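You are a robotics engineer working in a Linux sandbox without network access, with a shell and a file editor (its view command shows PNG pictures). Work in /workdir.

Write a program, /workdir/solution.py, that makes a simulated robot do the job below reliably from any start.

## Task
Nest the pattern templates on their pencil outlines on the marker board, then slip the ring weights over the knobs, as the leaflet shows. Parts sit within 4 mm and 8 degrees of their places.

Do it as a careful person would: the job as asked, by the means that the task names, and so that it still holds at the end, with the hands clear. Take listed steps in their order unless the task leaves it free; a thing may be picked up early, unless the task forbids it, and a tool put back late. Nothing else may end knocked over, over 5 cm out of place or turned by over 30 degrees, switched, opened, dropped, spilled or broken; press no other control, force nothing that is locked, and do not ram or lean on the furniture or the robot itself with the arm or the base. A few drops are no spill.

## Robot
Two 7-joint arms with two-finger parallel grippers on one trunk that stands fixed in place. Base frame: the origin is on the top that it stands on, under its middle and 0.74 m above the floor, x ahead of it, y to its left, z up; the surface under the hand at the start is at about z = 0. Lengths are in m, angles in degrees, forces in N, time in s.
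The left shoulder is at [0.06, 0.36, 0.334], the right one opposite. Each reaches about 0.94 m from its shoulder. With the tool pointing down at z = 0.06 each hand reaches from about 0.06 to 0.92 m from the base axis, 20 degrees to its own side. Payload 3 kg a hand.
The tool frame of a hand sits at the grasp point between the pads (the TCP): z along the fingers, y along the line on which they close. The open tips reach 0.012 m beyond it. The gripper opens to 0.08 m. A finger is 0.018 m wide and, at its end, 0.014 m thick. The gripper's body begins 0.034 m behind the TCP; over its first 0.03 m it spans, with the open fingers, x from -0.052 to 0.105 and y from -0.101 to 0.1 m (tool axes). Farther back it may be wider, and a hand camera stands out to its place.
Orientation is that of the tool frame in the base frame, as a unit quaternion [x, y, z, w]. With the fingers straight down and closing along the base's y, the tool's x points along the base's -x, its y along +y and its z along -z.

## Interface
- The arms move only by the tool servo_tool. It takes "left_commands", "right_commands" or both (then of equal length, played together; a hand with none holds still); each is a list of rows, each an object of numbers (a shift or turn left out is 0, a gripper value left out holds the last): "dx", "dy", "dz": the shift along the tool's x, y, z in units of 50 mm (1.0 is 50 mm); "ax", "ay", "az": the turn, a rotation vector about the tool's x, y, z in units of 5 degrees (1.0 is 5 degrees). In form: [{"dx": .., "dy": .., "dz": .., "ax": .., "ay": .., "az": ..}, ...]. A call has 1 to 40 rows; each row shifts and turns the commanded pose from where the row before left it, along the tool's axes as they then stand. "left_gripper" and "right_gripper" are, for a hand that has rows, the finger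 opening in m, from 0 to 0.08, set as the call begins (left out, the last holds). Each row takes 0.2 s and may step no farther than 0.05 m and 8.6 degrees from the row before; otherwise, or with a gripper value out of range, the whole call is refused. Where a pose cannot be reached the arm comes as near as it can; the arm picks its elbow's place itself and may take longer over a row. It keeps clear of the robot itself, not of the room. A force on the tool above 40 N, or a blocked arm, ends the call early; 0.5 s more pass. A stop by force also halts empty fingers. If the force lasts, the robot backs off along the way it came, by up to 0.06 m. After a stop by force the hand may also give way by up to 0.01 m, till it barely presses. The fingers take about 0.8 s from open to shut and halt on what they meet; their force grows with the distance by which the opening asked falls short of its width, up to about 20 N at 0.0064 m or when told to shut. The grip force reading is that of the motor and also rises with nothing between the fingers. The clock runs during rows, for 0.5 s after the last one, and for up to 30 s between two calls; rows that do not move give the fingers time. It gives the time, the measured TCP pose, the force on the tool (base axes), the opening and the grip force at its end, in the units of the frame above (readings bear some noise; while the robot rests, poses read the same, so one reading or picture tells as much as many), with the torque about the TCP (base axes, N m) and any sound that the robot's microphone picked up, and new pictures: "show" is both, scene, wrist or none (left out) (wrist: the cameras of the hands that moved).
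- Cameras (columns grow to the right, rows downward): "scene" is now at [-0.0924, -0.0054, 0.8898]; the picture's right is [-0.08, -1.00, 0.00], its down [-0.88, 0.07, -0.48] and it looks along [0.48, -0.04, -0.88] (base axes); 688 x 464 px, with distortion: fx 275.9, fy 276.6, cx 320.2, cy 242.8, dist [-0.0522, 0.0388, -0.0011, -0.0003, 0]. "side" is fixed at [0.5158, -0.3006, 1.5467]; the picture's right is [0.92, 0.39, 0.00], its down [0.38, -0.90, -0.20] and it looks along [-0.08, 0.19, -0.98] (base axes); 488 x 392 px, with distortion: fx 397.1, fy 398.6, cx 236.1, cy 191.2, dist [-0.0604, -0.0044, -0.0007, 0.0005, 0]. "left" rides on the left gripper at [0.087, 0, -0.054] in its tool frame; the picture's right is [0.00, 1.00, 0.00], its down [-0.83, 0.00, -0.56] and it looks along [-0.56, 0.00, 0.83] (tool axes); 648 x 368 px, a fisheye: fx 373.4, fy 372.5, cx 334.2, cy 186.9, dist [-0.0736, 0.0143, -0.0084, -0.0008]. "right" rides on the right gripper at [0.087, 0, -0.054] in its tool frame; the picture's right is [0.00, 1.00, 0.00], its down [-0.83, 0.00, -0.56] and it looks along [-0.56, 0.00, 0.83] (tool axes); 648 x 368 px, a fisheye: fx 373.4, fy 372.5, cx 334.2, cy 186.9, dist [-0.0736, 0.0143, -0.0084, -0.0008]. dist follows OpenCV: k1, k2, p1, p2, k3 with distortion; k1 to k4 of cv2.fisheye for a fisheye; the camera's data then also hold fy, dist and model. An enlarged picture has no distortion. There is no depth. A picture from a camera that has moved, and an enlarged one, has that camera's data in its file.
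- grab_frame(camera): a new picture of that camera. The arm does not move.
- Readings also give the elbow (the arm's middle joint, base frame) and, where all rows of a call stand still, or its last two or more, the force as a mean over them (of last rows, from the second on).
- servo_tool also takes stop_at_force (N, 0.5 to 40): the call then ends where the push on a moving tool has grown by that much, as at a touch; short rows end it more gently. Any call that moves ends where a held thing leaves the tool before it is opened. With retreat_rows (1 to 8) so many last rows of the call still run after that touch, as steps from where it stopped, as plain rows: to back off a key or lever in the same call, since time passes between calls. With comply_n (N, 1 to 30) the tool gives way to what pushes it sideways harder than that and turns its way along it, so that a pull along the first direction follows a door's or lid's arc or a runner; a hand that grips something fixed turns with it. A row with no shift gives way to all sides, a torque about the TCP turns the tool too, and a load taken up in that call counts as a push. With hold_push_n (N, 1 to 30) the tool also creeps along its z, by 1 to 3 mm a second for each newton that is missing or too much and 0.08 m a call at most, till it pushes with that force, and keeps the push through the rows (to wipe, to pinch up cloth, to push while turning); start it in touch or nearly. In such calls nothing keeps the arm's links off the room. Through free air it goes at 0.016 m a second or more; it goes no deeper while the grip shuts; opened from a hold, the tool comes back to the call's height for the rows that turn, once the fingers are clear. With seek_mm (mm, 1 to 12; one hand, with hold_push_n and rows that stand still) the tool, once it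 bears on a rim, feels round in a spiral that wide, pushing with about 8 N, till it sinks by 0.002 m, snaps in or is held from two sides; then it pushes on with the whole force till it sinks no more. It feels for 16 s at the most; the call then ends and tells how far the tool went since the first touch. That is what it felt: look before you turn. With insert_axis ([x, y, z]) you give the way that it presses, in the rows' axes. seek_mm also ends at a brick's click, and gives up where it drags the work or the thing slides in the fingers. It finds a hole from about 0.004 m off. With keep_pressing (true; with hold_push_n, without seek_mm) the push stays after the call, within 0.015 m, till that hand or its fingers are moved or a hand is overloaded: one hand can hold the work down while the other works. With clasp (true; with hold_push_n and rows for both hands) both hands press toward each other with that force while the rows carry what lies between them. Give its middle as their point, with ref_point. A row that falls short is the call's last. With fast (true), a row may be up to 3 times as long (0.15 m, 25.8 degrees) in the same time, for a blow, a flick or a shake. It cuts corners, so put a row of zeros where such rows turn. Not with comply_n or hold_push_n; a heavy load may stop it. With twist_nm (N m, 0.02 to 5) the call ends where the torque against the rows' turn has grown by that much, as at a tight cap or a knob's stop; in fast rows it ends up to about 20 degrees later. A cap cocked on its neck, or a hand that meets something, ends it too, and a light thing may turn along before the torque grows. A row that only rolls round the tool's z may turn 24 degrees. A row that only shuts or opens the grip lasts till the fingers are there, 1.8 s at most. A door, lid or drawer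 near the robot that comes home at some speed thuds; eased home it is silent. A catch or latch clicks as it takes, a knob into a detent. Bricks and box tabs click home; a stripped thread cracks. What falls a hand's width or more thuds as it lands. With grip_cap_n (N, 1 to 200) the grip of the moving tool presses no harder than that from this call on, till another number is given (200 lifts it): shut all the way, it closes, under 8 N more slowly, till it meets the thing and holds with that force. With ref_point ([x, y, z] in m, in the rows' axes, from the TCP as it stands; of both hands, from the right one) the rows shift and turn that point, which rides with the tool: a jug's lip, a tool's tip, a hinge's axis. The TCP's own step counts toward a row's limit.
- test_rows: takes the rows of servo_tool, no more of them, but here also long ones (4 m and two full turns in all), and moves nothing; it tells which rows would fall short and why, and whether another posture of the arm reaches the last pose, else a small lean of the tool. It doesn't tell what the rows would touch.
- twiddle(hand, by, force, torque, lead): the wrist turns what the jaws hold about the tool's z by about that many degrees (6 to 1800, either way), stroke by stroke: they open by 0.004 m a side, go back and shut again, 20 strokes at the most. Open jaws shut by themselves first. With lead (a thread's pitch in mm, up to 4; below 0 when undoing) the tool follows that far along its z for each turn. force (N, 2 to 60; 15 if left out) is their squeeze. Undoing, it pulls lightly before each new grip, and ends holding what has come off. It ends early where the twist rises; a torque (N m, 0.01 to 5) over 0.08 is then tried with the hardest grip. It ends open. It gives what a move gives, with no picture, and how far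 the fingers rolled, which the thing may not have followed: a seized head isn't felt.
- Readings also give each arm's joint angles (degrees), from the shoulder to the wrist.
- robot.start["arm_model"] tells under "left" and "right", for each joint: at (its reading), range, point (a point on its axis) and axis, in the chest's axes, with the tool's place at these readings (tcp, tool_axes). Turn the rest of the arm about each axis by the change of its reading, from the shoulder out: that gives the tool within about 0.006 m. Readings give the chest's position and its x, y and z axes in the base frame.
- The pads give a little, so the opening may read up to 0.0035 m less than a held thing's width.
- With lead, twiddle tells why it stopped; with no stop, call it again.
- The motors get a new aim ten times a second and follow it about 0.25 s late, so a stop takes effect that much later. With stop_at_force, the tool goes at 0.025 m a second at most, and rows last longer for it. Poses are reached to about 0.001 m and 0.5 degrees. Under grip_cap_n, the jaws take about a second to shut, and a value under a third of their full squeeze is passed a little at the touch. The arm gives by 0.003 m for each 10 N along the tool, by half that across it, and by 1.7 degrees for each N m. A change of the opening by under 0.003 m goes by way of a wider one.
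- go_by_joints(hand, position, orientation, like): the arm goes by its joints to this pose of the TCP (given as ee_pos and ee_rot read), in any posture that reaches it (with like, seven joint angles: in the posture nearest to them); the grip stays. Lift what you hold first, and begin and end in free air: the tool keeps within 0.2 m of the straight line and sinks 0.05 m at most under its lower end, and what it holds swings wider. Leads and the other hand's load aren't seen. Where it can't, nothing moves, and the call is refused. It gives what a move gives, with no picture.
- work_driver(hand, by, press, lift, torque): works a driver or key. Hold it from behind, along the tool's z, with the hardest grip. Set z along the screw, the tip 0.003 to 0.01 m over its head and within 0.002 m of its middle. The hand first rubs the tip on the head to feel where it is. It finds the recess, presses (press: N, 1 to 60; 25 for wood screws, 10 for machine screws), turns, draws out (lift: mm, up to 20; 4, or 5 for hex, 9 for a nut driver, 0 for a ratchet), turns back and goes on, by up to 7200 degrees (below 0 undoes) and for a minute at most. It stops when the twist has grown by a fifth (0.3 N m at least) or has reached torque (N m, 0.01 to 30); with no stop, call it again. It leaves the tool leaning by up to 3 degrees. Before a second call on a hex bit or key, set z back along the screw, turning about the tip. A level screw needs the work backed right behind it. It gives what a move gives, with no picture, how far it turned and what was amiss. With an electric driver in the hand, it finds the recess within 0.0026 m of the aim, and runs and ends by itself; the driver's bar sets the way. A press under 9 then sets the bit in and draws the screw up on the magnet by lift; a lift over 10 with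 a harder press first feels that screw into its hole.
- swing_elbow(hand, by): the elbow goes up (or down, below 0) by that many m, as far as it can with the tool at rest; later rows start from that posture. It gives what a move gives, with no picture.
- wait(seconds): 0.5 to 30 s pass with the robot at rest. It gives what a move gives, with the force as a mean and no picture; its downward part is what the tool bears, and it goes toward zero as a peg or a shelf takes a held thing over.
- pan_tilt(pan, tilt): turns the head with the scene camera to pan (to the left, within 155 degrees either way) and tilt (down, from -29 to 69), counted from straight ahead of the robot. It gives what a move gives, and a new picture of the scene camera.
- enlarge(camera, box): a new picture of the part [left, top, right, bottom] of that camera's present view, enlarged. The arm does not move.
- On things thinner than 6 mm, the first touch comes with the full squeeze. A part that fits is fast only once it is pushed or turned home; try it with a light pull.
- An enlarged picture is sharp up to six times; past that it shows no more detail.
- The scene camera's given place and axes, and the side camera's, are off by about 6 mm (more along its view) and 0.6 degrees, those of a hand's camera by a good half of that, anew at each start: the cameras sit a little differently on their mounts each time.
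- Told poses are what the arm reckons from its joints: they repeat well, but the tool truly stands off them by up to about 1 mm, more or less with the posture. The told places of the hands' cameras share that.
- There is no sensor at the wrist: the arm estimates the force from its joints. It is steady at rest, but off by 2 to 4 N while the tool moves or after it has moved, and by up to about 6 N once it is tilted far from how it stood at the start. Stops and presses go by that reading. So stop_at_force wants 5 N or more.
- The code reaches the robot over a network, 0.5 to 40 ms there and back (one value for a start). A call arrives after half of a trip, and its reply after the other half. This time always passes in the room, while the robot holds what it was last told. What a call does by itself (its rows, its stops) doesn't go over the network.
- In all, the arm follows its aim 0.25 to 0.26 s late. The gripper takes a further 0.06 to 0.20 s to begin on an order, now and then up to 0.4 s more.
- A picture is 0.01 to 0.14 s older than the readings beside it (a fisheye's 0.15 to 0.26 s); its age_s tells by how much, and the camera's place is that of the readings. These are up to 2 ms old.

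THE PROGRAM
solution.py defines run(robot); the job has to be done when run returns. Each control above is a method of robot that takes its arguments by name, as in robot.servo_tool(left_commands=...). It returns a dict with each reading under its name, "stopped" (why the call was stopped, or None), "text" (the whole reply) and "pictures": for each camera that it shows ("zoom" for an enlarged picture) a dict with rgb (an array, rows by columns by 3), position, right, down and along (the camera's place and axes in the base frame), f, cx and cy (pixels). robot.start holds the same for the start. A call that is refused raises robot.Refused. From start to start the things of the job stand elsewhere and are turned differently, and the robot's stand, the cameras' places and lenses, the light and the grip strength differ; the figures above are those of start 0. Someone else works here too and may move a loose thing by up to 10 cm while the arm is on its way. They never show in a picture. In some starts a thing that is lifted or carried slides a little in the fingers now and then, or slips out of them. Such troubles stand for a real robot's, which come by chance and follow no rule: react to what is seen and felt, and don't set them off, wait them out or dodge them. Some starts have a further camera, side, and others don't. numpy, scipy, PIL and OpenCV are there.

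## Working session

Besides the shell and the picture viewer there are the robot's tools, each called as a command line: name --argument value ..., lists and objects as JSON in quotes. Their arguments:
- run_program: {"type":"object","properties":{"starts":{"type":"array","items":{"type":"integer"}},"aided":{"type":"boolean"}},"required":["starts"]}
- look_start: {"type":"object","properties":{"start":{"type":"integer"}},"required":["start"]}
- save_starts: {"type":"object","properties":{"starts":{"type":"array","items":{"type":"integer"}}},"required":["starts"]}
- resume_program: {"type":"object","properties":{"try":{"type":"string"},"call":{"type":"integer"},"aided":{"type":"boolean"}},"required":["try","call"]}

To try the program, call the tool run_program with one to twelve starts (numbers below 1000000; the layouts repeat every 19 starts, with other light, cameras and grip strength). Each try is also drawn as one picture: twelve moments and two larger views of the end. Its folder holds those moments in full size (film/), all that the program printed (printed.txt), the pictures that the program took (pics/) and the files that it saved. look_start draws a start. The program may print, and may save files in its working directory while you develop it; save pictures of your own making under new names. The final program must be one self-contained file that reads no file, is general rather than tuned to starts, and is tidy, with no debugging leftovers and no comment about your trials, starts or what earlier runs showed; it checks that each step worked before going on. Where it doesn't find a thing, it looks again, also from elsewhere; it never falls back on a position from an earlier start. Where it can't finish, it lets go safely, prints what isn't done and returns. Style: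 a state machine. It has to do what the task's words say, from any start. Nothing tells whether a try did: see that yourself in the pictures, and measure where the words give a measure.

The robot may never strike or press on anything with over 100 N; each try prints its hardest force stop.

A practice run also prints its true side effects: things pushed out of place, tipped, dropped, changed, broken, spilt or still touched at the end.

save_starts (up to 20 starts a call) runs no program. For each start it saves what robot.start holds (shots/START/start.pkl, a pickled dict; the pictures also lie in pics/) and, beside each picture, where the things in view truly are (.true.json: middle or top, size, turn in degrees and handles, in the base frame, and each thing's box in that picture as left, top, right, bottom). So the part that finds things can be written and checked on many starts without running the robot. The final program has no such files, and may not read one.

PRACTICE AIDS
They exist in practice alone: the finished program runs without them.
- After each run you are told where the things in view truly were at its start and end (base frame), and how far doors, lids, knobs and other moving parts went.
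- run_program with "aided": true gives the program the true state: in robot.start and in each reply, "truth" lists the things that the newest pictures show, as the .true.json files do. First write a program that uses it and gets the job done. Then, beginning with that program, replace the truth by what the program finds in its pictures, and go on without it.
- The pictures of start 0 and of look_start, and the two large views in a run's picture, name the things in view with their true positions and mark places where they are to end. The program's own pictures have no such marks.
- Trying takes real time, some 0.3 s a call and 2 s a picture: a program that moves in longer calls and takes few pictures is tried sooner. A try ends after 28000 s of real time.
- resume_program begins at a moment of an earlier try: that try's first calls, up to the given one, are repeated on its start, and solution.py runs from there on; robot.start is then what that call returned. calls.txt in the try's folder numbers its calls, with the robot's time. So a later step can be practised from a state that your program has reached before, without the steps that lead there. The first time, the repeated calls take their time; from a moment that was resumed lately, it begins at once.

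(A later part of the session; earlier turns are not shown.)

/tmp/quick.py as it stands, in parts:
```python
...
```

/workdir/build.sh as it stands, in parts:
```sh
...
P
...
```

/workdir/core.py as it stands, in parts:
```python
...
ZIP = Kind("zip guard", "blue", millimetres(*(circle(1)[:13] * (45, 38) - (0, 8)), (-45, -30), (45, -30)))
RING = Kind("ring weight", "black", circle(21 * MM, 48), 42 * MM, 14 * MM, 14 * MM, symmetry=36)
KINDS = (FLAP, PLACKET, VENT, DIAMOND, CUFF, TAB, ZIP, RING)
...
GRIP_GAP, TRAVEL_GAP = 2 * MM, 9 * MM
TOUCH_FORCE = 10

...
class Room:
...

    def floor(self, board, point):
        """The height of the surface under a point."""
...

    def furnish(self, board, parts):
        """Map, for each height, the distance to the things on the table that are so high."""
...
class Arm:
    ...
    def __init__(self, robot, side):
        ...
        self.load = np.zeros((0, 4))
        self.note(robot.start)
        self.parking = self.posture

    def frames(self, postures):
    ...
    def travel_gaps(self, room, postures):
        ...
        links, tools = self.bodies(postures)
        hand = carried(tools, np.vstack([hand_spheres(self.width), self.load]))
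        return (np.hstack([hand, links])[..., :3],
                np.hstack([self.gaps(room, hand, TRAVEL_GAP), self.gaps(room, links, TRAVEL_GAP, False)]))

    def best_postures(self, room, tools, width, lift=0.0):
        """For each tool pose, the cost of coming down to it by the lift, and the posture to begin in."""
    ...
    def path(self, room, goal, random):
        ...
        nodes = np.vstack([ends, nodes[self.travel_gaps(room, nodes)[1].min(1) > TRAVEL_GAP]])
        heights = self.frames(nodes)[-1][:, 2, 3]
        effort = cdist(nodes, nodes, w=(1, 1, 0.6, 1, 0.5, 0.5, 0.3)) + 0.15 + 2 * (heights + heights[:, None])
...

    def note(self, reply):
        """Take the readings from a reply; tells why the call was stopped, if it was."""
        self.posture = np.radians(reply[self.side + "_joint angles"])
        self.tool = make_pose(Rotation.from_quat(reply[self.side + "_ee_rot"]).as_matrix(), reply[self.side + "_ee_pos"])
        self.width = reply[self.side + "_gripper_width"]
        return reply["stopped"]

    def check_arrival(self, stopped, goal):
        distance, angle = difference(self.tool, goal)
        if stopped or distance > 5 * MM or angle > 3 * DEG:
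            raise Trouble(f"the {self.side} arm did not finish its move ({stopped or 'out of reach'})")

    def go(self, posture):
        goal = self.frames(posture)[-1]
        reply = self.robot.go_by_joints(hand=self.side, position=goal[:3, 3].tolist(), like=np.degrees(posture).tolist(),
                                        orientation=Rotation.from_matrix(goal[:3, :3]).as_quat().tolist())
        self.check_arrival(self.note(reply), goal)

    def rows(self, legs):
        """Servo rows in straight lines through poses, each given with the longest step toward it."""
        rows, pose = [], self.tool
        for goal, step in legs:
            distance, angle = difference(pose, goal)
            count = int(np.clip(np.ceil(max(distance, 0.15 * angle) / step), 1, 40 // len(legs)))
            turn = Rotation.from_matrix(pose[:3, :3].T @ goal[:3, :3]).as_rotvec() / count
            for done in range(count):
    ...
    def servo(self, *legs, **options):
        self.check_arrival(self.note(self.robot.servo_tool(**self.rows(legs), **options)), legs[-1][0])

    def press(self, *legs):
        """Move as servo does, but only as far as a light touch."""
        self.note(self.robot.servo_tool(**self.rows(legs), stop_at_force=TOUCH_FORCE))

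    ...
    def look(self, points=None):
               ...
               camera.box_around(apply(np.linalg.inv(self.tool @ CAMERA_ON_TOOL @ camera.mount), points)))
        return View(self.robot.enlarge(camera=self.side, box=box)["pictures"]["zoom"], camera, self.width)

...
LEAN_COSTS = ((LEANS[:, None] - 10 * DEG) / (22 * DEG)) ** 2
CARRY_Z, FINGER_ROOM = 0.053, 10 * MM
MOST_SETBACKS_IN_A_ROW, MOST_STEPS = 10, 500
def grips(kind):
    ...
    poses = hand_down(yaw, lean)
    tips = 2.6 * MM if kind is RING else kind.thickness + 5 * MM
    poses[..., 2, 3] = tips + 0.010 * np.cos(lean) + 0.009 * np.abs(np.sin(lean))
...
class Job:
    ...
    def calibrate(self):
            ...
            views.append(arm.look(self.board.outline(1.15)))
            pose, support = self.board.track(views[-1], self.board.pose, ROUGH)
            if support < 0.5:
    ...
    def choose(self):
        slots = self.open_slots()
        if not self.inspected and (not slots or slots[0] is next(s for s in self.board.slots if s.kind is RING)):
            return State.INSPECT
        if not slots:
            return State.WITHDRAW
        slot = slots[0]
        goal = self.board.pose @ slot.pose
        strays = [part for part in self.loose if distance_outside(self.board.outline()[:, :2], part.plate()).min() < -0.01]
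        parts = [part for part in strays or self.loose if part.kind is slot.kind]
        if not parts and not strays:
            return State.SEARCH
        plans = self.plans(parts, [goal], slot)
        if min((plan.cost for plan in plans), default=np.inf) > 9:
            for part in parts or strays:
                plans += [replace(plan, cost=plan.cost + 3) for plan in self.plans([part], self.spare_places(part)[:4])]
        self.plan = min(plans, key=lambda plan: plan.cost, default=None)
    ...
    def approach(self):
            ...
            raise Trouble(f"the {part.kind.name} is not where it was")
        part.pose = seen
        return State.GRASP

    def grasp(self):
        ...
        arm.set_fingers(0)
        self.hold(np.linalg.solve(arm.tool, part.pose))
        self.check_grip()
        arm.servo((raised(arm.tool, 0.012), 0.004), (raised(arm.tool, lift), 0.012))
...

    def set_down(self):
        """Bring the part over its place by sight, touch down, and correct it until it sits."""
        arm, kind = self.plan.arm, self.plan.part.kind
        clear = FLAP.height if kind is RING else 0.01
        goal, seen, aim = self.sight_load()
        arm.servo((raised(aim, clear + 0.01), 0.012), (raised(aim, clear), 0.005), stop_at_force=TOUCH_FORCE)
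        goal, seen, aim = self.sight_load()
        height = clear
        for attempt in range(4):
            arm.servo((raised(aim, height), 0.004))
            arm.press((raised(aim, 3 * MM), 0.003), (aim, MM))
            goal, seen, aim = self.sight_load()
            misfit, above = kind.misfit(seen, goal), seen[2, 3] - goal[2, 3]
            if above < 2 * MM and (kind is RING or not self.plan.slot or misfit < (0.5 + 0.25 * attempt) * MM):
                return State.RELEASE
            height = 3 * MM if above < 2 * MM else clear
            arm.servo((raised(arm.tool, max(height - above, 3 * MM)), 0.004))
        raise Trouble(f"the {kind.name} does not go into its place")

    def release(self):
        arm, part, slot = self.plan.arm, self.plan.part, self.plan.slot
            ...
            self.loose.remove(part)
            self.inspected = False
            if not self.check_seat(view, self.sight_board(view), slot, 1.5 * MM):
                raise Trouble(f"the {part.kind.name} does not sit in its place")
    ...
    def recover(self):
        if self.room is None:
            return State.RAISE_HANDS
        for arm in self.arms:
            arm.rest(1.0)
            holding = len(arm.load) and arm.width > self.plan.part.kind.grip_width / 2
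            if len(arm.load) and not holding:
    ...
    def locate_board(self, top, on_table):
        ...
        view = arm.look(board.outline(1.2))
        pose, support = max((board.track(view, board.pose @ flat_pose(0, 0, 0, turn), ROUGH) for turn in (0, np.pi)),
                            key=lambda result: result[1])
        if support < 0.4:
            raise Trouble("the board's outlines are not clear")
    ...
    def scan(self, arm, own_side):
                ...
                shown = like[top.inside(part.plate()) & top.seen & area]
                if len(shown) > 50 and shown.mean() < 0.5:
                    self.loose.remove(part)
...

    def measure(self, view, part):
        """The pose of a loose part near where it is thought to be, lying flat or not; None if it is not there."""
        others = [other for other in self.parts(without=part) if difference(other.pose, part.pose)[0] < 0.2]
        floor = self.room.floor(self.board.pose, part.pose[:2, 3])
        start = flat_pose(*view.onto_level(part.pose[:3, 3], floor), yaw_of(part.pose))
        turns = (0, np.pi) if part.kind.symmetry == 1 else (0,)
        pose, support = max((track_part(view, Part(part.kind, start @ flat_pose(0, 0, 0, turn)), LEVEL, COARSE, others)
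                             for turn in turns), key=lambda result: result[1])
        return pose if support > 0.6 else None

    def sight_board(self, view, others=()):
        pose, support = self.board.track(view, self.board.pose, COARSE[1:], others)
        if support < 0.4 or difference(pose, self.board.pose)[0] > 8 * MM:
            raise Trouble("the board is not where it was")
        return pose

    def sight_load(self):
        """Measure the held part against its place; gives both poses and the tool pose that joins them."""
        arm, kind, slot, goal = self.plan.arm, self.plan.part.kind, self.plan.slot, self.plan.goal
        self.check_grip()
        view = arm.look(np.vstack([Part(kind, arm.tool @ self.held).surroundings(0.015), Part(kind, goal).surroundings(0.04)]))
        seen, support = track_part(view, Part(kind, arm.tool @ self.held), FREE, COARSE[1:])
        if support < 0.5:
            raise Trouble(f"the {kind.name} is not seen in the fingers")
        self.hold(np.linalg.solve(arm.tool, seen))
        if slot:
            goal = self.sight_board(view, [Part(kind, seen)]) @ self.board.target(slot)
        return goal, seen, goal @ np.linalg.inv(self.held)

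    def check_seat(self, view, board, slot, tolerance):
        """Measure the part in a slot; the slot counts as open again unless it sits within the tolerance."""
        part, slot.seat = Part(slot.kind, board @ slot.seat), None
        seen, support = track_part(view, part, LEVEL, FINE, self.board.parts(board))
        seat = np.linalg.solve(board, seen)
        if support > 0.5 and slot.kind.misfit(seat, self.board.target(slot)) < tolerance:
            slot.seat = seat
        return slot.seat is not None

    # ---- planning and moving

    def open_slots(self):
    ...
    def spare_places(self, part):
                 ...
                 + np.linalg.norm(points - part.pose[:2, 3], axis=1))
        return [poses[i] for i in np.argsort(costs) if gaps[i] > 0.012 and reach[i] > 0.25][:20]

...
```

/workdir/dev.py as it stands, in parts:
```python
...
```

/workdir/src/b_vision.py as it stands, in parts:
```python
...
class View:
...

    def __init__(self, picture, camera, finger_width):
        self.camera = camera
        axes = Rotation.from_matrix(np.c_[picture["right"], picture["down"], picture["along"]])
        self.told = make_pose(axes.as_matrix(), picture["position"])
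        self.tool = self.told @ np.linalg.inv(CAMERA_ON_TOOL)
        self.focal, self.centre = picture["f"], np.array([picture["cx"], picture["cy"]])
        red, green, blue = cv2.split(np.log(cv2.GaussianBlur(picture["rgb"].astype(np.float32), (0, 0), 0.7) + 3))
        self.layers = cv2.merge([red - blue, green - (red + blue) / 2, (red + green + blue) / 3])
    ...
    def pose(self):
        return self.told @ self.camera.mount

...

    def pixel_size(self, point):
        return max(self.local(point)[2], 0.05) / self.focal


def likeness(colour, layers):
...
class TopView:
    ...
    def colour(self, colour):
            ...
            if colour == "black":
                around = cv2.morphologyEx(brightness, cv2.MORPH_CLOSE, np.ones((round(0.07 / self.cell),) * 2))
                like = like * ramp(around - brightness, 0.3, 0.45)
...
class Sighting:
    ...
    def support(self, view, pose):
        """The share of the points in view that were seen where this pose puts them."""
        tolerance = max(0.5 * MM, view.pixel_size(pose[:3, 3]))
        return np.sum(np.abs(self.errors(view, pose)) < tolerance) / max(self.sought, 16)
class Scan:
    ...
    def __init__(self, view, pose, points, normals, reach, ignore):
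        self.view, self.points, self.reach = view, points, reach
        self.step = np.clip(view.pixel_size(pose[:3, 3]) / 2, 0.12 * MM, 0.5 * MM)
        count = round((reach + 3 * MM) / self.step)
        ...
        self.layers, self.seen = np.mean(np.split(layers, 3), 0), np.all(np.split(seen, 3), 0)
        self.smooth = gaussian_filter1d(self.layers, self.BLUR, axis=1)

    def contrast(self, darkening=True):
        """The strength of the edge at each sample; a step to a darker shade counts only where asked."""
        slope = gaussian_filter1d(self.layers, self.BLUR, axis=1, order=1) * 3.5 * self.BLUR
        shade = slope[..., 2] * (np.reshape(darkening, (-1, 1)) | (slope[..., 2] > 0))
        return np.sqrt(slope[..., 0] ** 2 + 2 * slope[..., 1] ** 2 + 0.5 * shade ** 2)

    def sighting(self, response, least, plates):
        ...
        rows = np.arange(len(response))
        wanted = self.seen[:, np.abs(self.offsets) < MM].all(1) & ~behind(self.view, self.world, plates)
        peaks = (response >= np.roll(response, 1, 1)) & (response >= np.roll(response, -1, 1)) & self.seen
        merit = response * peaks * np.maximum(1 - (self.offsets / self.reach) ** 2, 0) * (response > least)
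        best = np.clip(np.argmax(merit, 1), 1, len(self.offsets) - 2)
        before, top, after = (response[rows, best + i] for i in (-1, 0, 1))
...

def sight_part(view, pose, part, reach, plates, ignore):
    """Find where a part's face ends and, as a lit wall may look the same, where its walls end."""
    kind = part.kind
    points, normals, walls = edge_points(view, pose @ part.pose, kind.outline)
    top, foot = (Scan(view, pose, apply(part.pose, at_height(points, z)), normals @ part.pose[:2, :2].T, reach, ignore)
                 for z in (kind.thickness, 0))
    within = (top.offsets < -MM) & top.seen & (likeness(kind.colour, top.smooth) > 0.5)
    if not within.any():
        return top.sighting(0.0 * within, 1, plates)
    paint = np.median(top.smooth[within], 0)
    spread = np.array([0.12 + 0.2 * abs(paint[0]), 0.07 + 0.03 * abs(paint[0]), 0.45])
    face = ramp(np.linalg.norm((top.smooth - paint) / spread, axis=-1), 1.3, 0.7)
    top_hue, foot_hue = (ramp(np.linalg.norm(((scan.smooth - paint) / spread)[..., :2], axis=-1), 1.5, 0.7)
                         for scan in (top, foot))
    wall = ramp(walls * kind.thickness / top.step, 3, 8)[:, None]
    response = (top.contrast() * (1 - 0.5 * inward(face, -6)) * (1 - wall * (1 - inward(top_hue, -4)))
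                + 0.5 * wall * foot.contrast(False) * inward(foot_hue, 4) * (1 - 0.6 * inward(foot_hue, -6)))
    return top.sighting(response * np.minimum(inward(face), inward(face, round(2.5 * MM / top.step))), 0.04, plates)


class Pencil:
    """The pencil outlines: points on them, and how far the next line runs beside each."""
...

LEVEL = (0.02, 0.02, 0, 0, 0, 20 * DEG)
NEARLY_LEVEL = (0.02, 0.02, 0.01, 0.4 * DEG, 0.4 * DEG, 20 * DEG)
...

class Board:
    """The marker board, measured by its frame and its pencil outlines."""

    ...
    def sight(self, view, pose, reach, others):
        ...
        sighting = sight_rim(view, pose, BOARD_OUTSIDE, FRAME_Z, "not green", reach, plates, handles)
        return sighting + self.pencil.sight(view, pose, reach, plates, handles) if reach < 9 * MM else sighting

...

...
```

```bash
cd /workdir && python3 - <<'E'
from ed import *
between('b','def sight_part(','class Pencil:','''def sight_part(view, pose, part, reach, plates, ignore):
    """Find a part's edges: its shade darkens where its top face ends, its hue changes at its silhouette."""
    kind = part.kind
    points, normals, walls = edge_points(view, pose @ part.pose, kind.outline)
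    top, rim = (Scan(view, pose, apply(part.pose, np.c_[points, kind.thickness * up]), normals @ part.pose[:2, :2].T,
                     reach, ignore) for up in (np.ones(len(points)), walls < 0))
    within = (top.offsets < -MM) & top.seen & (likeness(kind.colour, top.smooth) > 0.5)
    if not within.any():
        return top.sighting(0.0 * within, 1, plates)
    paint = np.median(top.smooth[within], 0)
    spread = np.array([0.12 + 0.2 * abs(paint[0]), 0.07 + 0.03 * abs(paint[0]), 0.8 if kind.colour == "orange" else 0.5])
    face = ramp(np.linalg.norm((top.smooth - paint) / spread, axis=-1), 1.3, 0.7)
    top_hue, rim_hue = (ramp(np.linalg.norm(((scan.smooth - paint) / spread)[..., :2], axis=-1), 1.5, 0.7)
                        for scan in (top, rim))
    wide_wall = ramp(walls * kind.thickness / top.step, 3, 8)[:, None]
    response = (np.maximum(-top.slope[..., 2], 0) * (1 - wide_wall * (1 - inward(top_hue, -4)))
                + 0.7 * rim.contrast(False) * inward(rim_hue) * (1 - 0.5 * inward(rim_hue, -6)))
    return top.sighting(response * np.minimum(inward(face), inward(face, round(2.5 * MM / top.step))), 0.04, plates)


''')
sub('b','''        self.smooth = gaussian_filter1d(self.layers, self.BLUR, axis=1)

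    def contrast(self, darkening=True):''','''        self.smooth = gaussian_filter1d(self.layers, self.BLUR, axis=1)
        self.slope = gaussian_filter1d(self.layers, self.BLUR, axis=1, order=1) * 3.5 * self.BLUR

    def contrast(self, darkening):''',
'''        slope = gaussian_filter1d(self.layers, self.BLUR, axis=1, order=1) * 3.5 * self.BLUR
        shade = slope[..., 2] * (np.reshape(darkening, (-1, 1)) | (slope[..., 2] > 0))
        return np.sqrt(slope[..., 0] ** 2 + 2 * slope[..., 1] ** 2 + 0.5 * shade ** 2)''',
'''        warmth, greenness, shade = np.moveaxis(self.slope, -1, 0)
        return np.sqrt(warmth ** 2 + 2 * greenness ** 2 + 0.5 * shade ** 2 * (np.reshape(darkening, (-1, 1)) | (shade > 0)))''',
'tolerance = max(0.5 * MM, view.pixel_size(pose[:3, 3]))','tolerance = max(0.6 * MM, 1.2 * view.pixel_size(pose[:3, 3]))')
sub('a','circle(21 * MM, 48)','circle(20.6 * MM, 48)')
E
./build.sh; python3 tres.py 012_0 56 58 154 191 74 48 012_1 64 70 76 81 109;python3 tall.py 012_0 012_1 | awk '{print}' | sed -E 's/ +/ /g' | cut -c1-120 | grep -v "new \[1.0"
```

```text
1494 solution.py
56 ring weight 0.92 px 0.22 f 2417 mean -0.08 [-1 -2 -2 -2  0  0  3 -3 -2 -2  0  0  0  0 -1 -1 -2 -3 -3  2  1 -1]
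58 ring weight 0.92 px 0.2 f 2417 mean -0.06999999999999999 [-1 -2 -1 -2  0  0  0 -1 -1 -2 -1 -1 -1  0  2  1 -3 -2 -1  0  0 -1]
154 vent gusset 0.82 px 0.15 f 768 mean -0.05 [0 0 0 0 0 0 0 0 0 1]
191 vent gusset 0.89 px 0.15 f 779 mean 0.0 [0 0 0 0 0 0 0 0 0]
74 vent gusset 0.94 px 0.47 f 1017 mean 0.12999999999999998 [3 0 0 1 1 1 2 2 2 1 2 2 1 1 1 1 0 0 8 1 1 1 1 1 1 1 3 1 1 1 5]
48 pocket flap 1.0 px 0.49 f 1021 mean 0.1 [0 1 1 1 1 1 1 1 1 1 1 1 1 1 0 2 2 0 1 1 1 0 1 0 2 0 1 0 1 2 2 2 1 1 1 2 0 0 0 0]
64 sleeve tab 0.96 px 0.52 f 1011 mean 0.15 [ 0  1  1  1  1  1  0  0  0 -1  0  1  0  0  0 12  3  3  7  5  4  4  7  0  0  0  0  0  1  0  1  1  1  1  1  1  1  3  3  3  3  2]
70 diamond gusset 1.0 px 0.51 f 911 mean 0.12999999999999998 [ 2  2  2  2  2  2  2  2  2  0  0  0  1  1  1  0  2  3  3  2  2  2  2  2  2 -1  0  0  0  0  0  1  1  0 -4]
76 ring weight 1.0 px 0.23 f 2417 mean -0.060000000000000005 [-1 -1 -1 -1  0  1  5  0 -4 -3 -1  0  1  1  0  0 -1 -3 -5  2  0 -2  0  0]
81 pocket flap 1.0 px 0.3 f 526 mean 0.02 [-1  0  0  0  0  0  0  0  1  1  1  1  0  0  0  0  0  0  0  1  1  0  0  0  0  0  0  0  0  0  1  1  1  0  0  0  0]
109 pocket flap 1.0 px 0.34 f 322 mean -0.01 [-1  0  0  0  0  0  0  0  0  0  0  0 -1  0  0 -2  0  0  1  0  0  0  0 -1  0  2  0  0  0]
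012_0 56 ring w FIND_ old [0.56] new [0.92] [ 0.52 0.27 0. -0. 0. 0. ]
012_0 58 ring w FIND_ old [0.54] new [0.92] [-0.43 0.28 -0. -0. -0. 0. ]
012_0 60 ring w FIND_ old [0.48] new [0.96] [ 0.56 -0.18 -0. 0. 0. 0. ]
012_0 66 sleeve FIND_ old [0.92, 0.74] new [0.98, 0.74] [-0.07 0.03 -0. -0. 0. 0.01]
012_0 74 vent g FIND_ old [0.95, 0.03] new [0.94, 0.1] [-0.11 0.05 -0. 0. -0. -0.11]
012_0 76 vent g FIND_ old [1.0, 0.08] new [0.94, 0.07] [-0.03 0.03 -0. 0. 0. -0.01]
012_0 121 pocket SET_D old [0.87] new [0.94] [ 0.07 -0.03 -0.08 -0.03 0.2 0.1 ]
012_0 124 pocket SET_D old [0.94] new [0.98] [ 0.04 -0.06 -0.1 0.18 0.1 0.12]
012_0 133 pocket SET_D old [1.0] new [0.98] [ 0.3 -0.26 0.42 -0.14 0.03 0.21]
012_0 138 pocket SET_D old [0.87] new [0.98] [ 0.3 -0.29 0.83 -0.78 -0. 0.28]
012_0 142 pocket RELEA old [0.74] new [0.92] [ 0.18 0.46 0. 0. -0. 0.55]
012_0 147 vent g APPRO old [1.0, 0.0] new [0.94, 0.1] [ 0.1 0.07 0. -0. 0. -0.07]
012_0 154 vent g SET_D old [0.97] new [0.82] [ 0.14 -0.04 0.15 -0.02 -0.15 -0.02]
012_0 170 vent g FIND_ old [0.94, 0.0] new [0.78, 0.45] [ 0.93 -1.31 -0. -0. 0. 2.4 ]
012_0 172 ring w FIND_ old [0.46] new [0.96] [ 0.54 -0.22 -0. 0. 0. 0. ]
012_0 174 ring w FIND_ old [0.52] new [0.94] [-0.44 0.3 -0. -0. -0. 0. ]
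012_0 176 ring w FIND_ old [0.5] new [0.92] [ 0.54 0.26 -0. -0. 0. 0. ]
012_0 182 vent g APPRO old [1.0, 0.11] new [0.93, 0.07] [-0.09 0.13 0. 0. -0. -0.09]
012_0 188 vent g SET_D old [1.0] new [0.89] [-0.02 -0.02 -0. 0.06 -0.01 -0.03]
012_0 191 vent g SET_D old [1.0] new [0.89] [ 0.01 -0.01 -0. 0.07 -0.02 0.01]
012_0 195 vent g SET_D old [0.91] new [0.9] [-0.17 -0.3 -0.02 0.17 -0.04 -0.06]
012_0 199 vent g RELEA old [0.95] new [0.91] [-0.34 -0.29 -0. 0. -0. -0.48]
012_1 56 ring w FIND_ old [0.62] new [0.96] [-0.39 -0.59 -0. 0. -0. 0. ]
012_1 58 ring w FIND_ old [0.5] new [0.92] [ 0.48 -0.49 -0. 0. 0. 0. ]
012_1 64 sleeve FIND_ old [0.88, 0.75] new [0.96, 0.73] [ 0.29 -0.07 -0. -0. -0. -0.03]
012_1 72 vent g FIND_ old [0.95, 0.12] new [0.91, 0.07] [ 0.04 -0.06 -0. -0. -0. -0.28]
012_1 74 vent g FIND_ old [0.98, 0.06] new [0.95, 0.0] [-0.12 0.07 0. -0. -0. -0.04]
```

```bash
cd /workdir && python3 - <<'E'
from ed import *
sub('b','''    def __init__(self, picture, camera, finger_width):
        self.camera = camera
        axes = Rotation.from_matrix(np.c_[picture["right"], picture["down"], picture["along"]])
        self.told = make_pose(axes.as_matrix(), picture["position"])
        self.tool = self.told @ np.linalg.inv(CAMERA_ON_TOOL)
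        self.focal, self.centre = picture["f"], np.array([picture["cx"], picture["cy"]])
''','''    def __init__(self, picture, camera, tool_position, finger_width):
        self.camera = camera
        axes = Rotation.from_matrix(np.c_[picture["right"], picture["down"], picture["along"]]).as_matrix()
        self.tool = make_pose(axes @ CAMERA_ON_TOOL[:3, :3].T, tool_position)
        self.focal, self.centre = picture["f"], np.array([picture["cx"], picture["cy"]])
        middle = (np.array(picture["rgb"].shape[1::-1]) / 2 - self.centre) / self.focal
        self.depth = self.pose[2, 3] / max(-axes[2] @ (*middle, 1), 0.3)
        self.pixel_size = self.depth / self.focal
''','return self.told @ self.camera.mount','return self.tool @ CAMERA_ON_TOOL @ self.camera.mount',
'''
    def pixel_size(self, point):
        return max(self.local(point)[2], 0.05) / self.focal
''','',
'1.2 * view.pixel_size(pose[:3, 3])','1.2 * view.pixel_size',
'view.pixel_size(pose[:3, 3]) / 2','view.pixel_size / 2',
'''wanted = self.seen[:, np.abs(self.offsets) < MM].all(1) & ~behind(self.view, self.world, plates)
''','''wanted = self.seen[:, np.abs(self.offsets) < MM].all(1)
        wanted &= self.view.local(self.world)[:, 2] < 1.6 * self.view.depth
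        wanted[wanted] = ~behind(self.view, self.world[wanted], plates)
''',
'''                around = cv2.morphologyEx(brightness, cv2.MORPH_CLOSE''','''                brightness = brightness + layers[..., 1] * 2 / 3
                around = cv2.morphologyEx(brightness, cv2.MORPH_CLOSE''')
between('b','LEVEL = (0.02, 0.02, 0, 0','class Board:','''# How far a pose may be from its guess, along and about its x, y and z; and the reaches to seek its edges in.
LEVEL = (0.02, 0.02, 0, 0, 0, 20 * DEG)
NEARLY_LEVEL = (0.02, 0.02, 0.01, 0.4 * DEG, 0.4 * DEG, 20 * DEG)
TILTED = (0.02, 0.02, 4 * MM, 10 * DEG, 10 * DEG, 20 * DEG)
STEADY = (2 * MM, 2 * MM, 0.4 * MM, 0.2 * DEG, 0.2 * DEG, 2 * DEG)
SLID = (2 * MM, 0.5 * MM, 5 * MM, 0.3 * DEG, 8 * DEG, 5 * DEG)
ROUGH = millimetres(18, 12, 8, 5, 3, 2, 1.2)
COARSE, FINE = ROUGH[2:], ROUGH[4:]


def best_of(results):
    return max(results, key=lambda result: result[1])


def track_part(view, part, spreads, reaches, others=(), pivot=np.eye(4)):
    """Refine the pose of a part among others, the spreads taken about a pivot; gives the pose and its support."""
    kind, plates = part.kind, [other.plate() for other in others if other.kind is not RING]
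    handles, model = [other.handle() for other in others], Part(kind, np.linalg.inv(pivot))

    def sight(pose, reach):
        own = [] if kind is RING else [Part(kind, pose @ model.pose).handle()]
        return sight_part(view, pose, model, reach, plates, handles + own)

    pose, support = track(view, part.pose @ pivot, sight, np.array(spreads) * (1, 1, 1, 1, 1, kind is not RING), reaches)
    return pose @ model.pose, support


def track_load(view, part, rough):
    """Refine the pose of a part that may have slid or swung between the fingers."""
    tool = np.linalg.solve(part.pose, view.tool)
    pivot = flat_pose(0, 0, tool[2, 3], np.arctan2(-tool[0, 1], tool[1, 1]))
    pose, support = track_part(view, part, STEADY, FINE, pivot=pivot)
    if support > 0.75 and not rough:
        return pose, support
    slides = [nudge((0, 0, -drop * MM, 0, swing * DEG, 0)) for swing in (0, 12, -12, 25, -25) for drop in (0, 5, 10)]
    results = [track_part(view, Part(part.kind, part.pose @ pivot @ slide @ np.linalg.inv(pivot)), SLID, COARSE[1:],
                          pivot=pivot) for slide in slides]
    return next(result for result in results if result[1] > best_of(results)[1] - 0.06)


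''')
sub('b','''        return sighting + self.pencil.sight(view, pose, reach, plates, handles) if reach < 9 * MM else sighting

    def track(self, view, pose, reaches, others=()):
        return track(view, pose, lambda p, reach: self.sight(view, p, reach, others), NEARLY_LEVEL, reaches)
''','''        if reach < 9 * MM:
            sighting += self.pencil.sight(view, pose, reach, plates, handles)
            for part in self.parts(np.eye(4)):
                if part.kind is not RING:
                    sighting += sight_part(view, pose, part, reach, plates[len(plates) - 2 * len(others):], handles)
        return sighting

    def track(self, view, pose, spreads, reaches, others=()):
        return track(view, pose, lambda p, reach: self.sight(view, p, reach, others), spreads, reaches)
''','measured by its frame and its pencil outlines','measured by its frame, its pencil outlines and the templates on them')

sub('c','''        self.note(robot.start)
        self.parking = self.posture
''','''        self.note(robot.start)
        self.parking, self.commanded = self.posture, self.tool
''',
'''        hand = carried(tools, np.vstack([hand_spheres(self.width), self.load]))
        return (np.hstack([hand, links])[..., :3],
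                np.hstack([self.gaps(room, hand, TRAVEL_GAP), self.gaps(room, links, TRAVEL_GAP, False)]))
''','''        hand = carried(tools, np.vstack([hand_spheres(self.width), self.load]))
        spheres = np.hstack([hand, links])
        gaps = np.hstack([self.gaps(room, hand, TRAVEL_GAP), self.gaps(room, links, TRAVEL_GAP, False)])
        return spheres[..., :3], np.minimum(gaps, spheres[..., 2] - spheres[..., 3] - KNOB_TOP_Z)
''','TOUCH_FORCE = 10','KNOB_TOP_Z = PAPER_Z + FLAP.height\nTOUCH_FORCE = 10',
'heights = self.frames(nodes)[-1][:, 2, 3]','heights = self.frames(nodes)[-1][:, 2, 3] * (len(self.load) > 0)')
between('c','    def note(self, reply):','    def rows(self','''    def note(self, reply):
        self.posture = np.radians(reply[self.side + "_joint angles"])
        self.tool = make_pose(Rotation.from_quat(reply[self.side + "_ee_rot"]).as_matrix(), reply[self.side + "_ee_pos"])
        self.width = reply[self.side + "_gripper_width"]

    def note_move(self, reply, goal):
        """Take the readings after a move; tells why it fell short, if it did."""
        self.note(reply)
        distance, angle = difference(self.tool, goal)
        reason = reply["stopped"] or ("out of reach" if distance > 5 * MM or angle > 3 * DEG else None)
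        self.commanded = self.tool if reason else goal
        return reason

    def check_arrival(self, reply, goal):
        reason = self.note_move(reply, goal)
        if reason:
            raise Trouble(f"the {self.side} arm did not finish its move ({reason})")

    def go(self, posture):
        goal = self.frames(posture)[-1]
        reply = self.robot.go_by_joints(hand=self.side, position=goal[:3, 3].tolist(), like=np.degrees(posture).tolist(),
                                        orientation=Rotation.from_matrix(goal[:3, :3]).as_quat().tolist())
        self.check_arrival(reply, goal)

''')
sub('c','rows, pose = [], self.tool','rows, pose = [], self.commanded',
'self.check_arrival(self.note(self.robot.servo_tool(**self.rows(legs), **options)), legs[-1][0])','self.check_arrival(self.robot.servo_tool(**self.rows(legs), **options), legs[-1][0])',
'self.note(self.robot.servo_tool(**self.rows(legs), stop_at_force=TOUCH_FORCE))','self.note_move(self.robot.servo_tool(**self.rows(legs), stop_at_force=TOUCH_FORCE), legs[-1][0])',
'["zoom"], camera, self.width)','["zoom"], camera, self.tool[:3, 3], self.width)')
E
grep -n "out of reach" runs/*/printed.txt | head -3 | cut -c1-500
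```

```text
runs/005_start14/printed.txt:13:servo 19.8 [0.152, -0.4624, 0.06] [-20.8, 15.4, -35.8, 163.7, -155.3, -17.0, -32.8] [-1.1, -0.7, 0.0] None ["right hand out of reach, approached as far as the arm can: row 1 (row 1: the arm would meet the robot's body; short by 0.008 m and 0.0 degrees)"]
runs/005_start14/printed.txt:15:servo 20.5 [0.152, -0.4624, 0.06] [-20.8, 15.4, -35.8, 163.7, -155.3, -17.0, -32.7] [-1.0, -0.5, -0.2] None ["right hand out of reach, approached as far as the arm can: row 1 (row 1: the arm would meet the robot's body; short by 0.01 m and 0.0 degrees)"]
runs/005_start14/printed.txt:31:servo 34.4 [0.3154, -0.3002, 0.1406] [-41.5, -71.4, 80.6, 173.7, 78.6, 72.6, -35.0] [-0.8, -1.0, -0.6] None ['right hand out of reach, approached as far as the arm can: row 1 (row 1: joint 4 at its end (1 is at the shoulder); short by 0.018 m and 0.0 degrees)']
```

```bash
cd /workdir && python3 - <<'E'
from ed import *
sub('c','self.commanded = self.tool if reason else goal','self.commanded = self.tool if reason or "out of reach" in reply["text"] else goal')
between('c','    def floor(self, board, point):','    def furnish(','''    def floor(self, board, point, parts=()):
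        """The height of the surface under a point."""
        surfaces = [(part.plate(), part.plate()[:, 2].mean()) for part in parts if part.kind is not RING]
        surfaces += [(apply(board, at_height(BOARD_INSIDE, 0)), PAPER_Z), (apply(board, at_height(BOARD_OUTSIDE, 0)), FRAME_Z)]
        surfaces += [(tray, TRAY_FLOOR_Z) for tray in self.trays]
        return next((z for outline, z in surfaces if distance_outside(outline[:, :2], [point])[0] < 2 * MM), 0.0)

''')
sub('d','tips = 2.6 * MM if','tips = 3.5 * MM if',
'self.board.track(views[-1], self.board.pose, ROUGH)','self.board.track(views[-1], self.board.pose, NEARLY_LEVEL, ROUGH)',
'''        pose, support = max((board.track(view, board.pose @ flat_pose(0, 0, 0, turn), ROUGH) for turn in (0, np.pi)),
                            key=lambda result: result[1])
''','''        pose, support = best_of(board.track(view, board.pose @ flat_pose(0, 0, 0, turn), NEARLY_LEVEL, ROUGH)
                                for turn in (0, np.pi))
''','shown.mean() < 0.5','shown.mean() < 0.7',
'''        if not self.inspected and (not slots or slots[0] is next(s for s in self.board.slots if s.kind is RING)):
            return State.INSPECT
        if not slots:
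            return State.WITHDRAW
        slot = slots[0]
        goal = self.board.pose @ slot.pose
        strays = [part for part in self.loose if distance_outside(self.board.outline()[:, :2], part.plate()).min() < -0.01]
''','''        strays = [part for part in self.loose if distance_outside(self.board.outline()[:, :2], part.plate()).min() < -0.01]
        if not self.inspected and not (slots and strays):
            return State.INSPECT
        if not slots:
            return State.WITHDRAW
        slot = slots[0]
        goal = self.board.pose @ slot.pose
''',
'''        part.pose = seen
        return State.GRASP
''','''        (distance, angle), part.pose = difference(part.pose, seen), seen
        return State.GRASP if distance < 6 * MM and angle < 7 * DEG else State.CHOOSE
''',
'''            self.inspected = False
            if not self.check_seat''','''            self.inspected &= any((other.kind is RING) == (slot.kind is RING) for other in self.open_slots())
            if not self.check_seat''',
'''            return State.RAISE_HANDS
        for arm in self.arms:
''','''            return State.RAISE_HANDS
        self.inspected = len(self.open_slots()) == len(self.board.slots)
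        for arm in self.arms:
''','> 0.25][:20]','> 0.25][:60]')
between('d','    def set_down(self):','    def release(self):','''    def set_down(self):
        """Bring the part over its place by sight, touch down, and correct it until it sits."""
        arm, kind = self.plan.arm, self.plan.part.kind
        goal, seen = self.sight_load()
        for attempt in range(5):
            aim, height = goal @ np.linalg.inv(self.held), (arm.tool @ self.held - goal)[2, 3]
            arm.press((raised(aim, height), 0.004), (raised(aim, 5 * MM), 0.005), (raised(aim, -SEATING), 1.5 * MM))
            goal, seen = self.sight_load()
            above = seen[2, 3] - goal[2, 3]
            if abs(above) > SEATING:
                arm.servo((raised(arm.tool, max((FLAP.height if kind is RING else 0.014) - above, 5 * MM)), 0.004))
                goal, seen = self.sight_load(rough=True)
            elif kind is RING or not self.plan.slot or kind.misfit(seen, goal) < (0.7 + 0.15 * attempt) * MM:
                return State.RELEASE
            else:
                arm.servo((raised(arm.tool, 5 * MM), 0.003))
        raise Trouble(f"the {kind.name} does not go into its place")

''')
between('d','    def measure(self, view, part):','    def check_seat(','''    def measure(self, view, part):
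        """The pose of a loose part near where it is thought to be, flat or propped up; None if it is not there."""
        kind = part.kind
        others = [other for other in self.parts(without=part) if difference(other.pose, part.pose)[0] < 0.2]
        floor = self.room.floor(self.board.pose, part.pose[:2, 3], others)
        start = flat_pose(*view.onto_level(part.pose[:3, 3], floor), yaw_of(part.pose))
        pose, support = best_of(track_part(view, Part(kind, start @ flat_pose(0, 0, 0, turn)), LEVEL, COARSE, others)
                                for turn in (0, np.pi)[:1 + (kind.symmetry == 1)])
        if support < 0.85:
            starts = [part.pose]
            for tilt in np.vstack([circle(9 * DEG, 6), circle(24 * DEG, 8)]):
                starts.append(pose @ nudge((0, 0, 0, *tilt, 0)))
                starts[-1][:3, 3] = view.onto_level(pose[:3, 3], 2 * floor - Part(kind, starts[-1]).plate(0)[:, 2].min())
            propped = best_of(track_part(view, Part(kind, start), TILTED, COARSE, others) for start in starts)
            if propped[1] > support + 0.12:
                pose, support = propped
        return pose if support > 0.6 else None

    def sight_board(self, view, others=()):
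        pose, support = self.board.track(view, self.board.pose, STEADY, COARSE[1:], others)
        if support < 0.4 or difference(pose, self.board.pose)[0] > 8 * MM:
            raise Trouble("the board is not where it was")
        self.board.pose = flat_pose(*view.onto_level(pose[:3, 3], 0), yaw_of(pose))
        return pose

    def sight_load(self, rough=False):
        """Measure the held part against its place; gives the poses of the place and the part."""
        arm, kind, slot, goal = self.plan.arm, self.plan.part.kind, self.plan.slot, self.plan.goal
        self.check_grip()
        view = arm.look(np.vstack([Part(kind, arm.tool @ self.held).surroundings(0.015), Part(kind, goal).surroundings(0.05)]))
        seen, support = track_load(view, Part(kind, view.tool @ self.held), rough)
        if support < 0.5:
            raise Trouble(f"the {kind.name} is not seen in the fingers")
        if slot:
            goal = self.sight_board(view, [Part(kind, seen)]) @ self.board.target(slot)
        if abs(seen[2, 3] - goal[2, 3]) < SEATING:
            seen[:3, 3] = view.onto_level(seen[:3, 3], goal[2, 3])
        self.hold(np.linalg.solve(view.tool, seen))
        return goal, seen

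''')
sub('d','CARRY_Z, FINGER_ROOM = 0.053, 10 * MM','CARRY_Z, FINGER_ROOM, SEATING = 0.053, 10 * MM, 1.5 * MM',
'''        self.hold(np.linalg.solve(arm.tool, part.pose))
''','''        held = np.linalg.solve(arm.tool, part.pose)
        held[1, 3] = 0
        self.hold(held)
''')
sub('z','''def _vinit(s, picture, camera, w):
    _vi(s, picture, camera, w); s.n''','''def _vinit(s, picture, camera, at, w):
    _vi(s, picture, camera, at, w); s.n''',
"dict(what=what, n=v.n,","dict(what=what, at=v.tool[:3, 3], n=v.n,")
between('z','_tp = track_part','_bc = Board.calibrate','''_tl = track_load
def track_load(view, part, rough):
    pose, sup = _tl(view, part, rough)
    _case(view, 'load', _ps([part])[0], rough, pose, sup)
    _log(f'    load v{view.n} sup {sup:.2f} d', _rel(part.pose, pose), 'ROUGH' * rough)
    return pose, sup
_tp = track_part
def track_part(view, part, spreads, reaches, others=(), **k):
    pose, sup = _tp(view, part, spreads, reaches, others, **k)
    if not k: _case(view, 'part', _ps([part])[0], spreads, reaches, _ps(others), pose, sup); _D.setdefault('sups', []).append(round(float(sup), 2))
    return pose, sup
_ms = Job.measure
def _meas(s, view, part):
    _D['sups'] = []; p = _ms(s, view, part)
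    _log(f'    measure v{view.n} {part.kind.name}', _D['sups'][:2], max(_D['sups'][2:], default=''), 'NONE' if p is None else 'd ' + _rel(part.pose, p) + ' at ' + _p6(p)); return p
Job.measure = _meas
_bt = Board.track
def _btrack(s, view, pose, spreads, reaches, others=()):
    p, sup = _bt(s, view, pose, spreads, reaches, others)
    _case(view, 'board', pose, spreads, reaches, _ps(others), [x.seat for x in s.slots], p, sup)
    _log(f'    board v{view.n} sup {sup:.2f} d', _rel(pose, p))
    return p, sup
Board.track = _btrack
''')
sub('z','''def _sload(s):
    r = _sl(s);''','''def _sload(s, **k):
    r = _sl(s, **k);''',"w {s.plan.arm.width*1000:.1f}')","w {s.plan.arm.width*1000:.1f} F', _D['rec'][-2][2][s.plan.arm.side + '_force'][2])",
"    ok = _cs(s, view, board, slot, tol)\n    _log('    SEAT', slot.kind.name,","    _D['sups'] = []; ok = _cs(s, view, board, slot, tol)\n    _log('    SEAT', slot.kind.name, _D['sups'],")
s=open('vc.py').read()
s=s.replace("View(p,cam,c['w'])","View(p,cam,c['at'],c['w'])").replace("zip(_B.slots,a[3])","zip(_B.slots,a[4])").replace("_B.track(v,a[0],a[1],[P(x) for x in a[2]])","_B.track(v,a[0],a[1],a[2],[P(x) for x in a[3]])")
s=s.replace("    if c['what']=='part': return","    if c['what']=='load':\n        p,s=track_load(v,P(a[0]),a[1]); track_part(v,Part(KN[a[0][0]],p),STEADY,FINE[-1:]); return v,p,s\n    if c['what']=='part': return").replace("plate() if c['what']=='part' else None","plate() if c['what']!='board' else None")
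open('vc.py','w').write(s)
E
echo "MOST_SETBACKS_IN_A_ROW = 3" > /tmp/quick.py; ./build.sh dev /tmp/quick.py
```

```text
1645 solution.py
```

run_program --starts '[1,3,7]'

```text
start 1: the program ran to its end; ended at 240 s after 168 calls; force stops 0; side effects: none; picture: runs/013_start1/film.png
truly, at the start (base frame, m): marker board middle [0.355, -0.09, 0.007], turned -90.0 degrees; pocket flap template middle [0.275, 0.322, 0.021], turned -90.0 degrees; pocket flap template middle [0.194, 0.155, 0.015], turned 89.0 degrees; diamond gusset template middle [0.167, -0.208, 0.015], turned 9.0 degrees; vent gusset template middle [0.135, -0.605, 0.015], turned -70.0 degrees; vent gusset template middle [0.555, -0.496, 0.015], turned 27.0 degrees; pocket flap template middle [0.393, 0.357, 0.021], turned -175.0 degrees; pocket flap template middle [0.362, 0.168, 0.021], turned -90.0 degrees; cuff template middle [0.368, -0.372, 0.021], turned -90.0 degrees; zip guard template middle [0.358, -0.522, 0.021], turned -170.0 degrees; placket template middle [0.457, -0.368, 0.021], turned -90.0 degrees; sleeve tab template middle [0.457, -0.522, 0.021], turned -90.0 degrees; ring weight middle [0.435, 0.207, 0.013], turned -159.0 degrees; ring weight middle [0.521, 0.212, 0.007], turned 158.0 degrees; ring weight middle [0.641, 0.276, 0.007], turned -58.0 degrees; ring weight middle [0.287, 0.211, 0.013], turned -117.0 degrees
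truly, at the end (base frame, m): marker board middle [0.355, -0.09, 0.007], turned -90.0 degrees; pocket flap template middle [0.275, 0.322, 0.021], turned -90.0 degrees; pocket flap template middle [0.273, -0.022, 0.024], turned 90.0 degrees; diamond gusset template middle [0.167, -0.208, 0.015], turned 9.0 degrees; vent gusset template middle [0.182, -0.56, 0.015], turned -66.0 degrees; vent gusset template middle [0.303, 0.033, 0.024], turned 90.0 degrees; pocket flap template middle [0.273, -0.159, 0.024], turned 90.0 degrees; pocket flap template middle [0.362, 0.168, 0.021], turned -90.0 degrees; cuff template middle [0.368, -0.372, 0.021], turned -90.0 degrees; zip guard template middle [0.358, -0.522, 0.021], turned -170.0 degrees; placket template middle [0.457, -0.368, 0.021], turned -90.0 degrees; sleeve tab template middle [0.457, -0.522, 0.021], turned -90.0 degrees; ring weight middle [0.435, 0.207, 0.013], turned -159.0 degrees; ring weight middle [0.521, 0.212, 0.007], turned 158.0 degrees; ring weight middle [0.641, 0.276, 0.007], turned -58.0 degrees; ring weight middle [0.287, 0.211, 0.013], turned -117.0 degrees
CARRY: it found no way there; nothing moved
CARRY: it found no way there; nothing moved
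CARRY: it found no way there; nothing moved
CARRY: it found no way there; nothing moved
Not done: vent gusset (step 3), diamond gusset (step 3), pocket flap (step 4), pocket flap (step 4), zip guard (step 5), cuff (step 5), sleeve tab (step 6), placket (step 6), ring weight (step 7), ring weight (step 7), ring weight (step 7), ring weight (step 7), ring weight (step 7)

start 3: the program ran to its end; ended at 339 s after 240 calls; force stops 0; side effects: none; picture: runs/013_start3/film.png
truly, at the start (base frame, m): marker board middle [0.343, -0.092, 0.007], turned -91.0 degrees; pocket flap template middle [0.275, 0.322, 0.021], turned -90.0 degrees; pocket flap template middle [0.275, 0.168, 0.021], turned 90.0 degrees; diamond gusset template middle [0.263, -0.395, 0.021], turned 50.0 degrees; vent gusset template middle [0.424, -0.561, 0.021], turned -67.0 degrees; vent gusset template middle [0.323, -0.519, 0.021], turned -155.0 degrees; pocket flap template middle [0.362, 0.322, 0.021], turned 90.0 degrees; pocket flap template middle [0.362, 0.168, 0.021], turned -90.0 degrees; cuff template middle [0.368, -0.372, 0.021], turned -90.0 degrees; zip guard template middle [0.314, -0.646, 0.015], turned -169.0 degrees; placket template middle [0.457, -0.368, 0.021], turned -90.0 degrees; sleeve tab template middle [0.654, -0.442, 0.015], turned 122.0 degrees; ring weight middle [0.414, 0.471, 0.007], turned 131.0 degrees; ring weight middle [0.111, 0.216, 0.007], turned -18.0 degrees; ring weight middle [0.438, 0.15, 0.013], turned 124.0 degrees; ring weight middle [0.557, 0.177, 0.007], turned -152.0 degrees
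truly, at the end (base frame, m): marker board middle [0.343, -0.092, 0.007], turned -91.0 degrees; pocket flap template middle [0.275, 0.322, 0.021], turned -90.0 degrees; pocket flap template middle [0.261, -0.023, 0.024], turned 89.0 degrees; diamond gusset template middle [0.263, -0.395, 0.021], turned 50.0 degrees; vent gusset template middle [0.293, 0.031, 0.024], turned 89.0 degrees; vent gusset template middle [0.458, -0.51, 0.021], turned -141.0 degrees; pocket flap template middle [0.362, 0.322, 0.021], turned 90.0 degrees; pocket flap template middle [0.26, -0.159, 0.024], turned 89.0 degrees; cuff template middle [0.368, -0.372, 0.021], turned -90.0 degrees; zip guard template middle [0.314, -0.646, 0.015], turned -169.0 degrees; placket template middle [0.457, -0.368, 0.021], turned -90.0 degrees; sleeve tab template middle [0.654, -0.442, 0.015], turned 122.0 degrees; ring weight middle [0.414, 0.471, 0.007], turned 131.0 degrees; ring weight middle [0.111, 0.216, 0.007], turned -18.0 degrees; ring weight middle [0.438, 0.15, 0.013], turned 124.0 degrees; ring weight middle [0.557, 0.177, 0.007], turned -152.0 degrees
SET_DOWN: the vent gusset does not go into its place
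SET_DOWN: the vent gusset is not seen in the fingers
SET_DOWN: the vent gusset is not seen in the fingers
SET_DOWN: the vent gusset is not seen in the fingers
SET_DOWN: the vent gusset is not seen in the fingers
Not done: vent gusset (step 3), diamond gusset (step 3), pocket flap (step 4), pocket flap (step 4), zip guard (step 5), cuff (step 5), sleeve tab (step 6), placket (step 6), ring weight (step 7), ring weight (step 7), ring weight (step 7), ring weight (step 7), ring weight (step 7)

start 7: the program ran to its end; ended at 351 s after 248 calls; force stops 0; side effects: none; picture: runs/013_start7/film.png
truly, at the start (base frame, m): marker board middle [0.337, 0.166, 0.007], turned -92.0 degrees; pocket flap template middle [0.225, 0.572, 0.021], turned -90.0 degrees; pocket flap template middle [0.087, 0.54, 0.015], turned -87.0 degrees; diamond gusset template middle [0.11, -0.066, 0.015], turned 143.0 degrees; vent gusset template middle [0.198, -0.181, 0.021], turned -50.0 degrees; vent gusset template middle [0.525, -0.376, 0.015], turned 111.0 degrees; pocket flap template middle [0.312, 0.572, 0.021], turned 90.0 degrees; pocket flap template middle [0.388, 0.449, 0.021], turned 89.0 degrees; cuff template middle [0.318, -0.122, 0.021], turned -90.0 degrees; zip guard template middle [0.314, -0.297, 0.021], turned 176.0 degrees; placket template middle [0.407, -0.118, 0.021], turned -90.0 degrees; sleeve tab template middle [0.407, -0.272, 0.021], turned -90.0 degrees; ring weight middle [0.574, 0.575, 0.007], turned -25.0 degrees; ring weight middle [0.361, 0.721, 0.007], turned -140.0 degrees; ring weight middle [0.232, 0.4, 0.013], turned 130.0 degrees; ring weight middle [0.508, 0.464, 0.007], turned 169.0 degrees
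truly, at the end (base frame, m): marker board middle [0.337, 0.166, 0.007], turned -92.0 degrees; pocket flap template middle [0.319, 0.235, 0.024], turned -92.0 degrees; pocket flap template middle [0.182, 0.56, 0.025], turned -125.0 degrees; diamond gusset template middle [0.286, 0.167, 0.024], turned 88.0 degrees; vent gusset template middle [0.281, 0.046, 0.024], turned -92.0 degrees; vent gusset template middle [0.29, 0.29, 0.024], turned 88.0 degrees; pocket flap template middle [0.252, 0.1, 0.024], turned 88.0 degrees; pocket flap template middle [0.257, 0.237, 0.024], turned 88.0 degrees; cuff template middle [0.318, -0.122, 0.021], turned -90.0 degrees; zip guard template middle [0.314, -0.297, 0.021], turned 176.0 degrees; placket template middle [0.407, -0.118, 0.021], turned -90.0 degrees; sleeve tab template middle [0.407, -0.272, 0.021], turned -90.0 degrees; ring weight middle [0.574, 0.575, 0.007], turned -25.0 degrees; ring weight middle [0.361, 0.721, 0.007], turned -140.0 degrees; ring weight middle [0.232, 0.4, 0.013], turned 130.0 degrees; ring weight middle [0.508, 0.464, 0.007], turned 169.0 degrees
CARRY: it found no way there; nothing moved
CARRY: it found no way there; nothing moved
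CARRY: it found no way there; nothing moved
CARRY: it found no way there; nothing moved
Not done: pocket flap (step 4), zip guard (step 5), cuff (step 5), sleeve tab (step 6), placket (step 6), ring weight (step 7), ring weight (step 7), ring weight (step 7), ring weight (step 7), ring weight (step 7)
```

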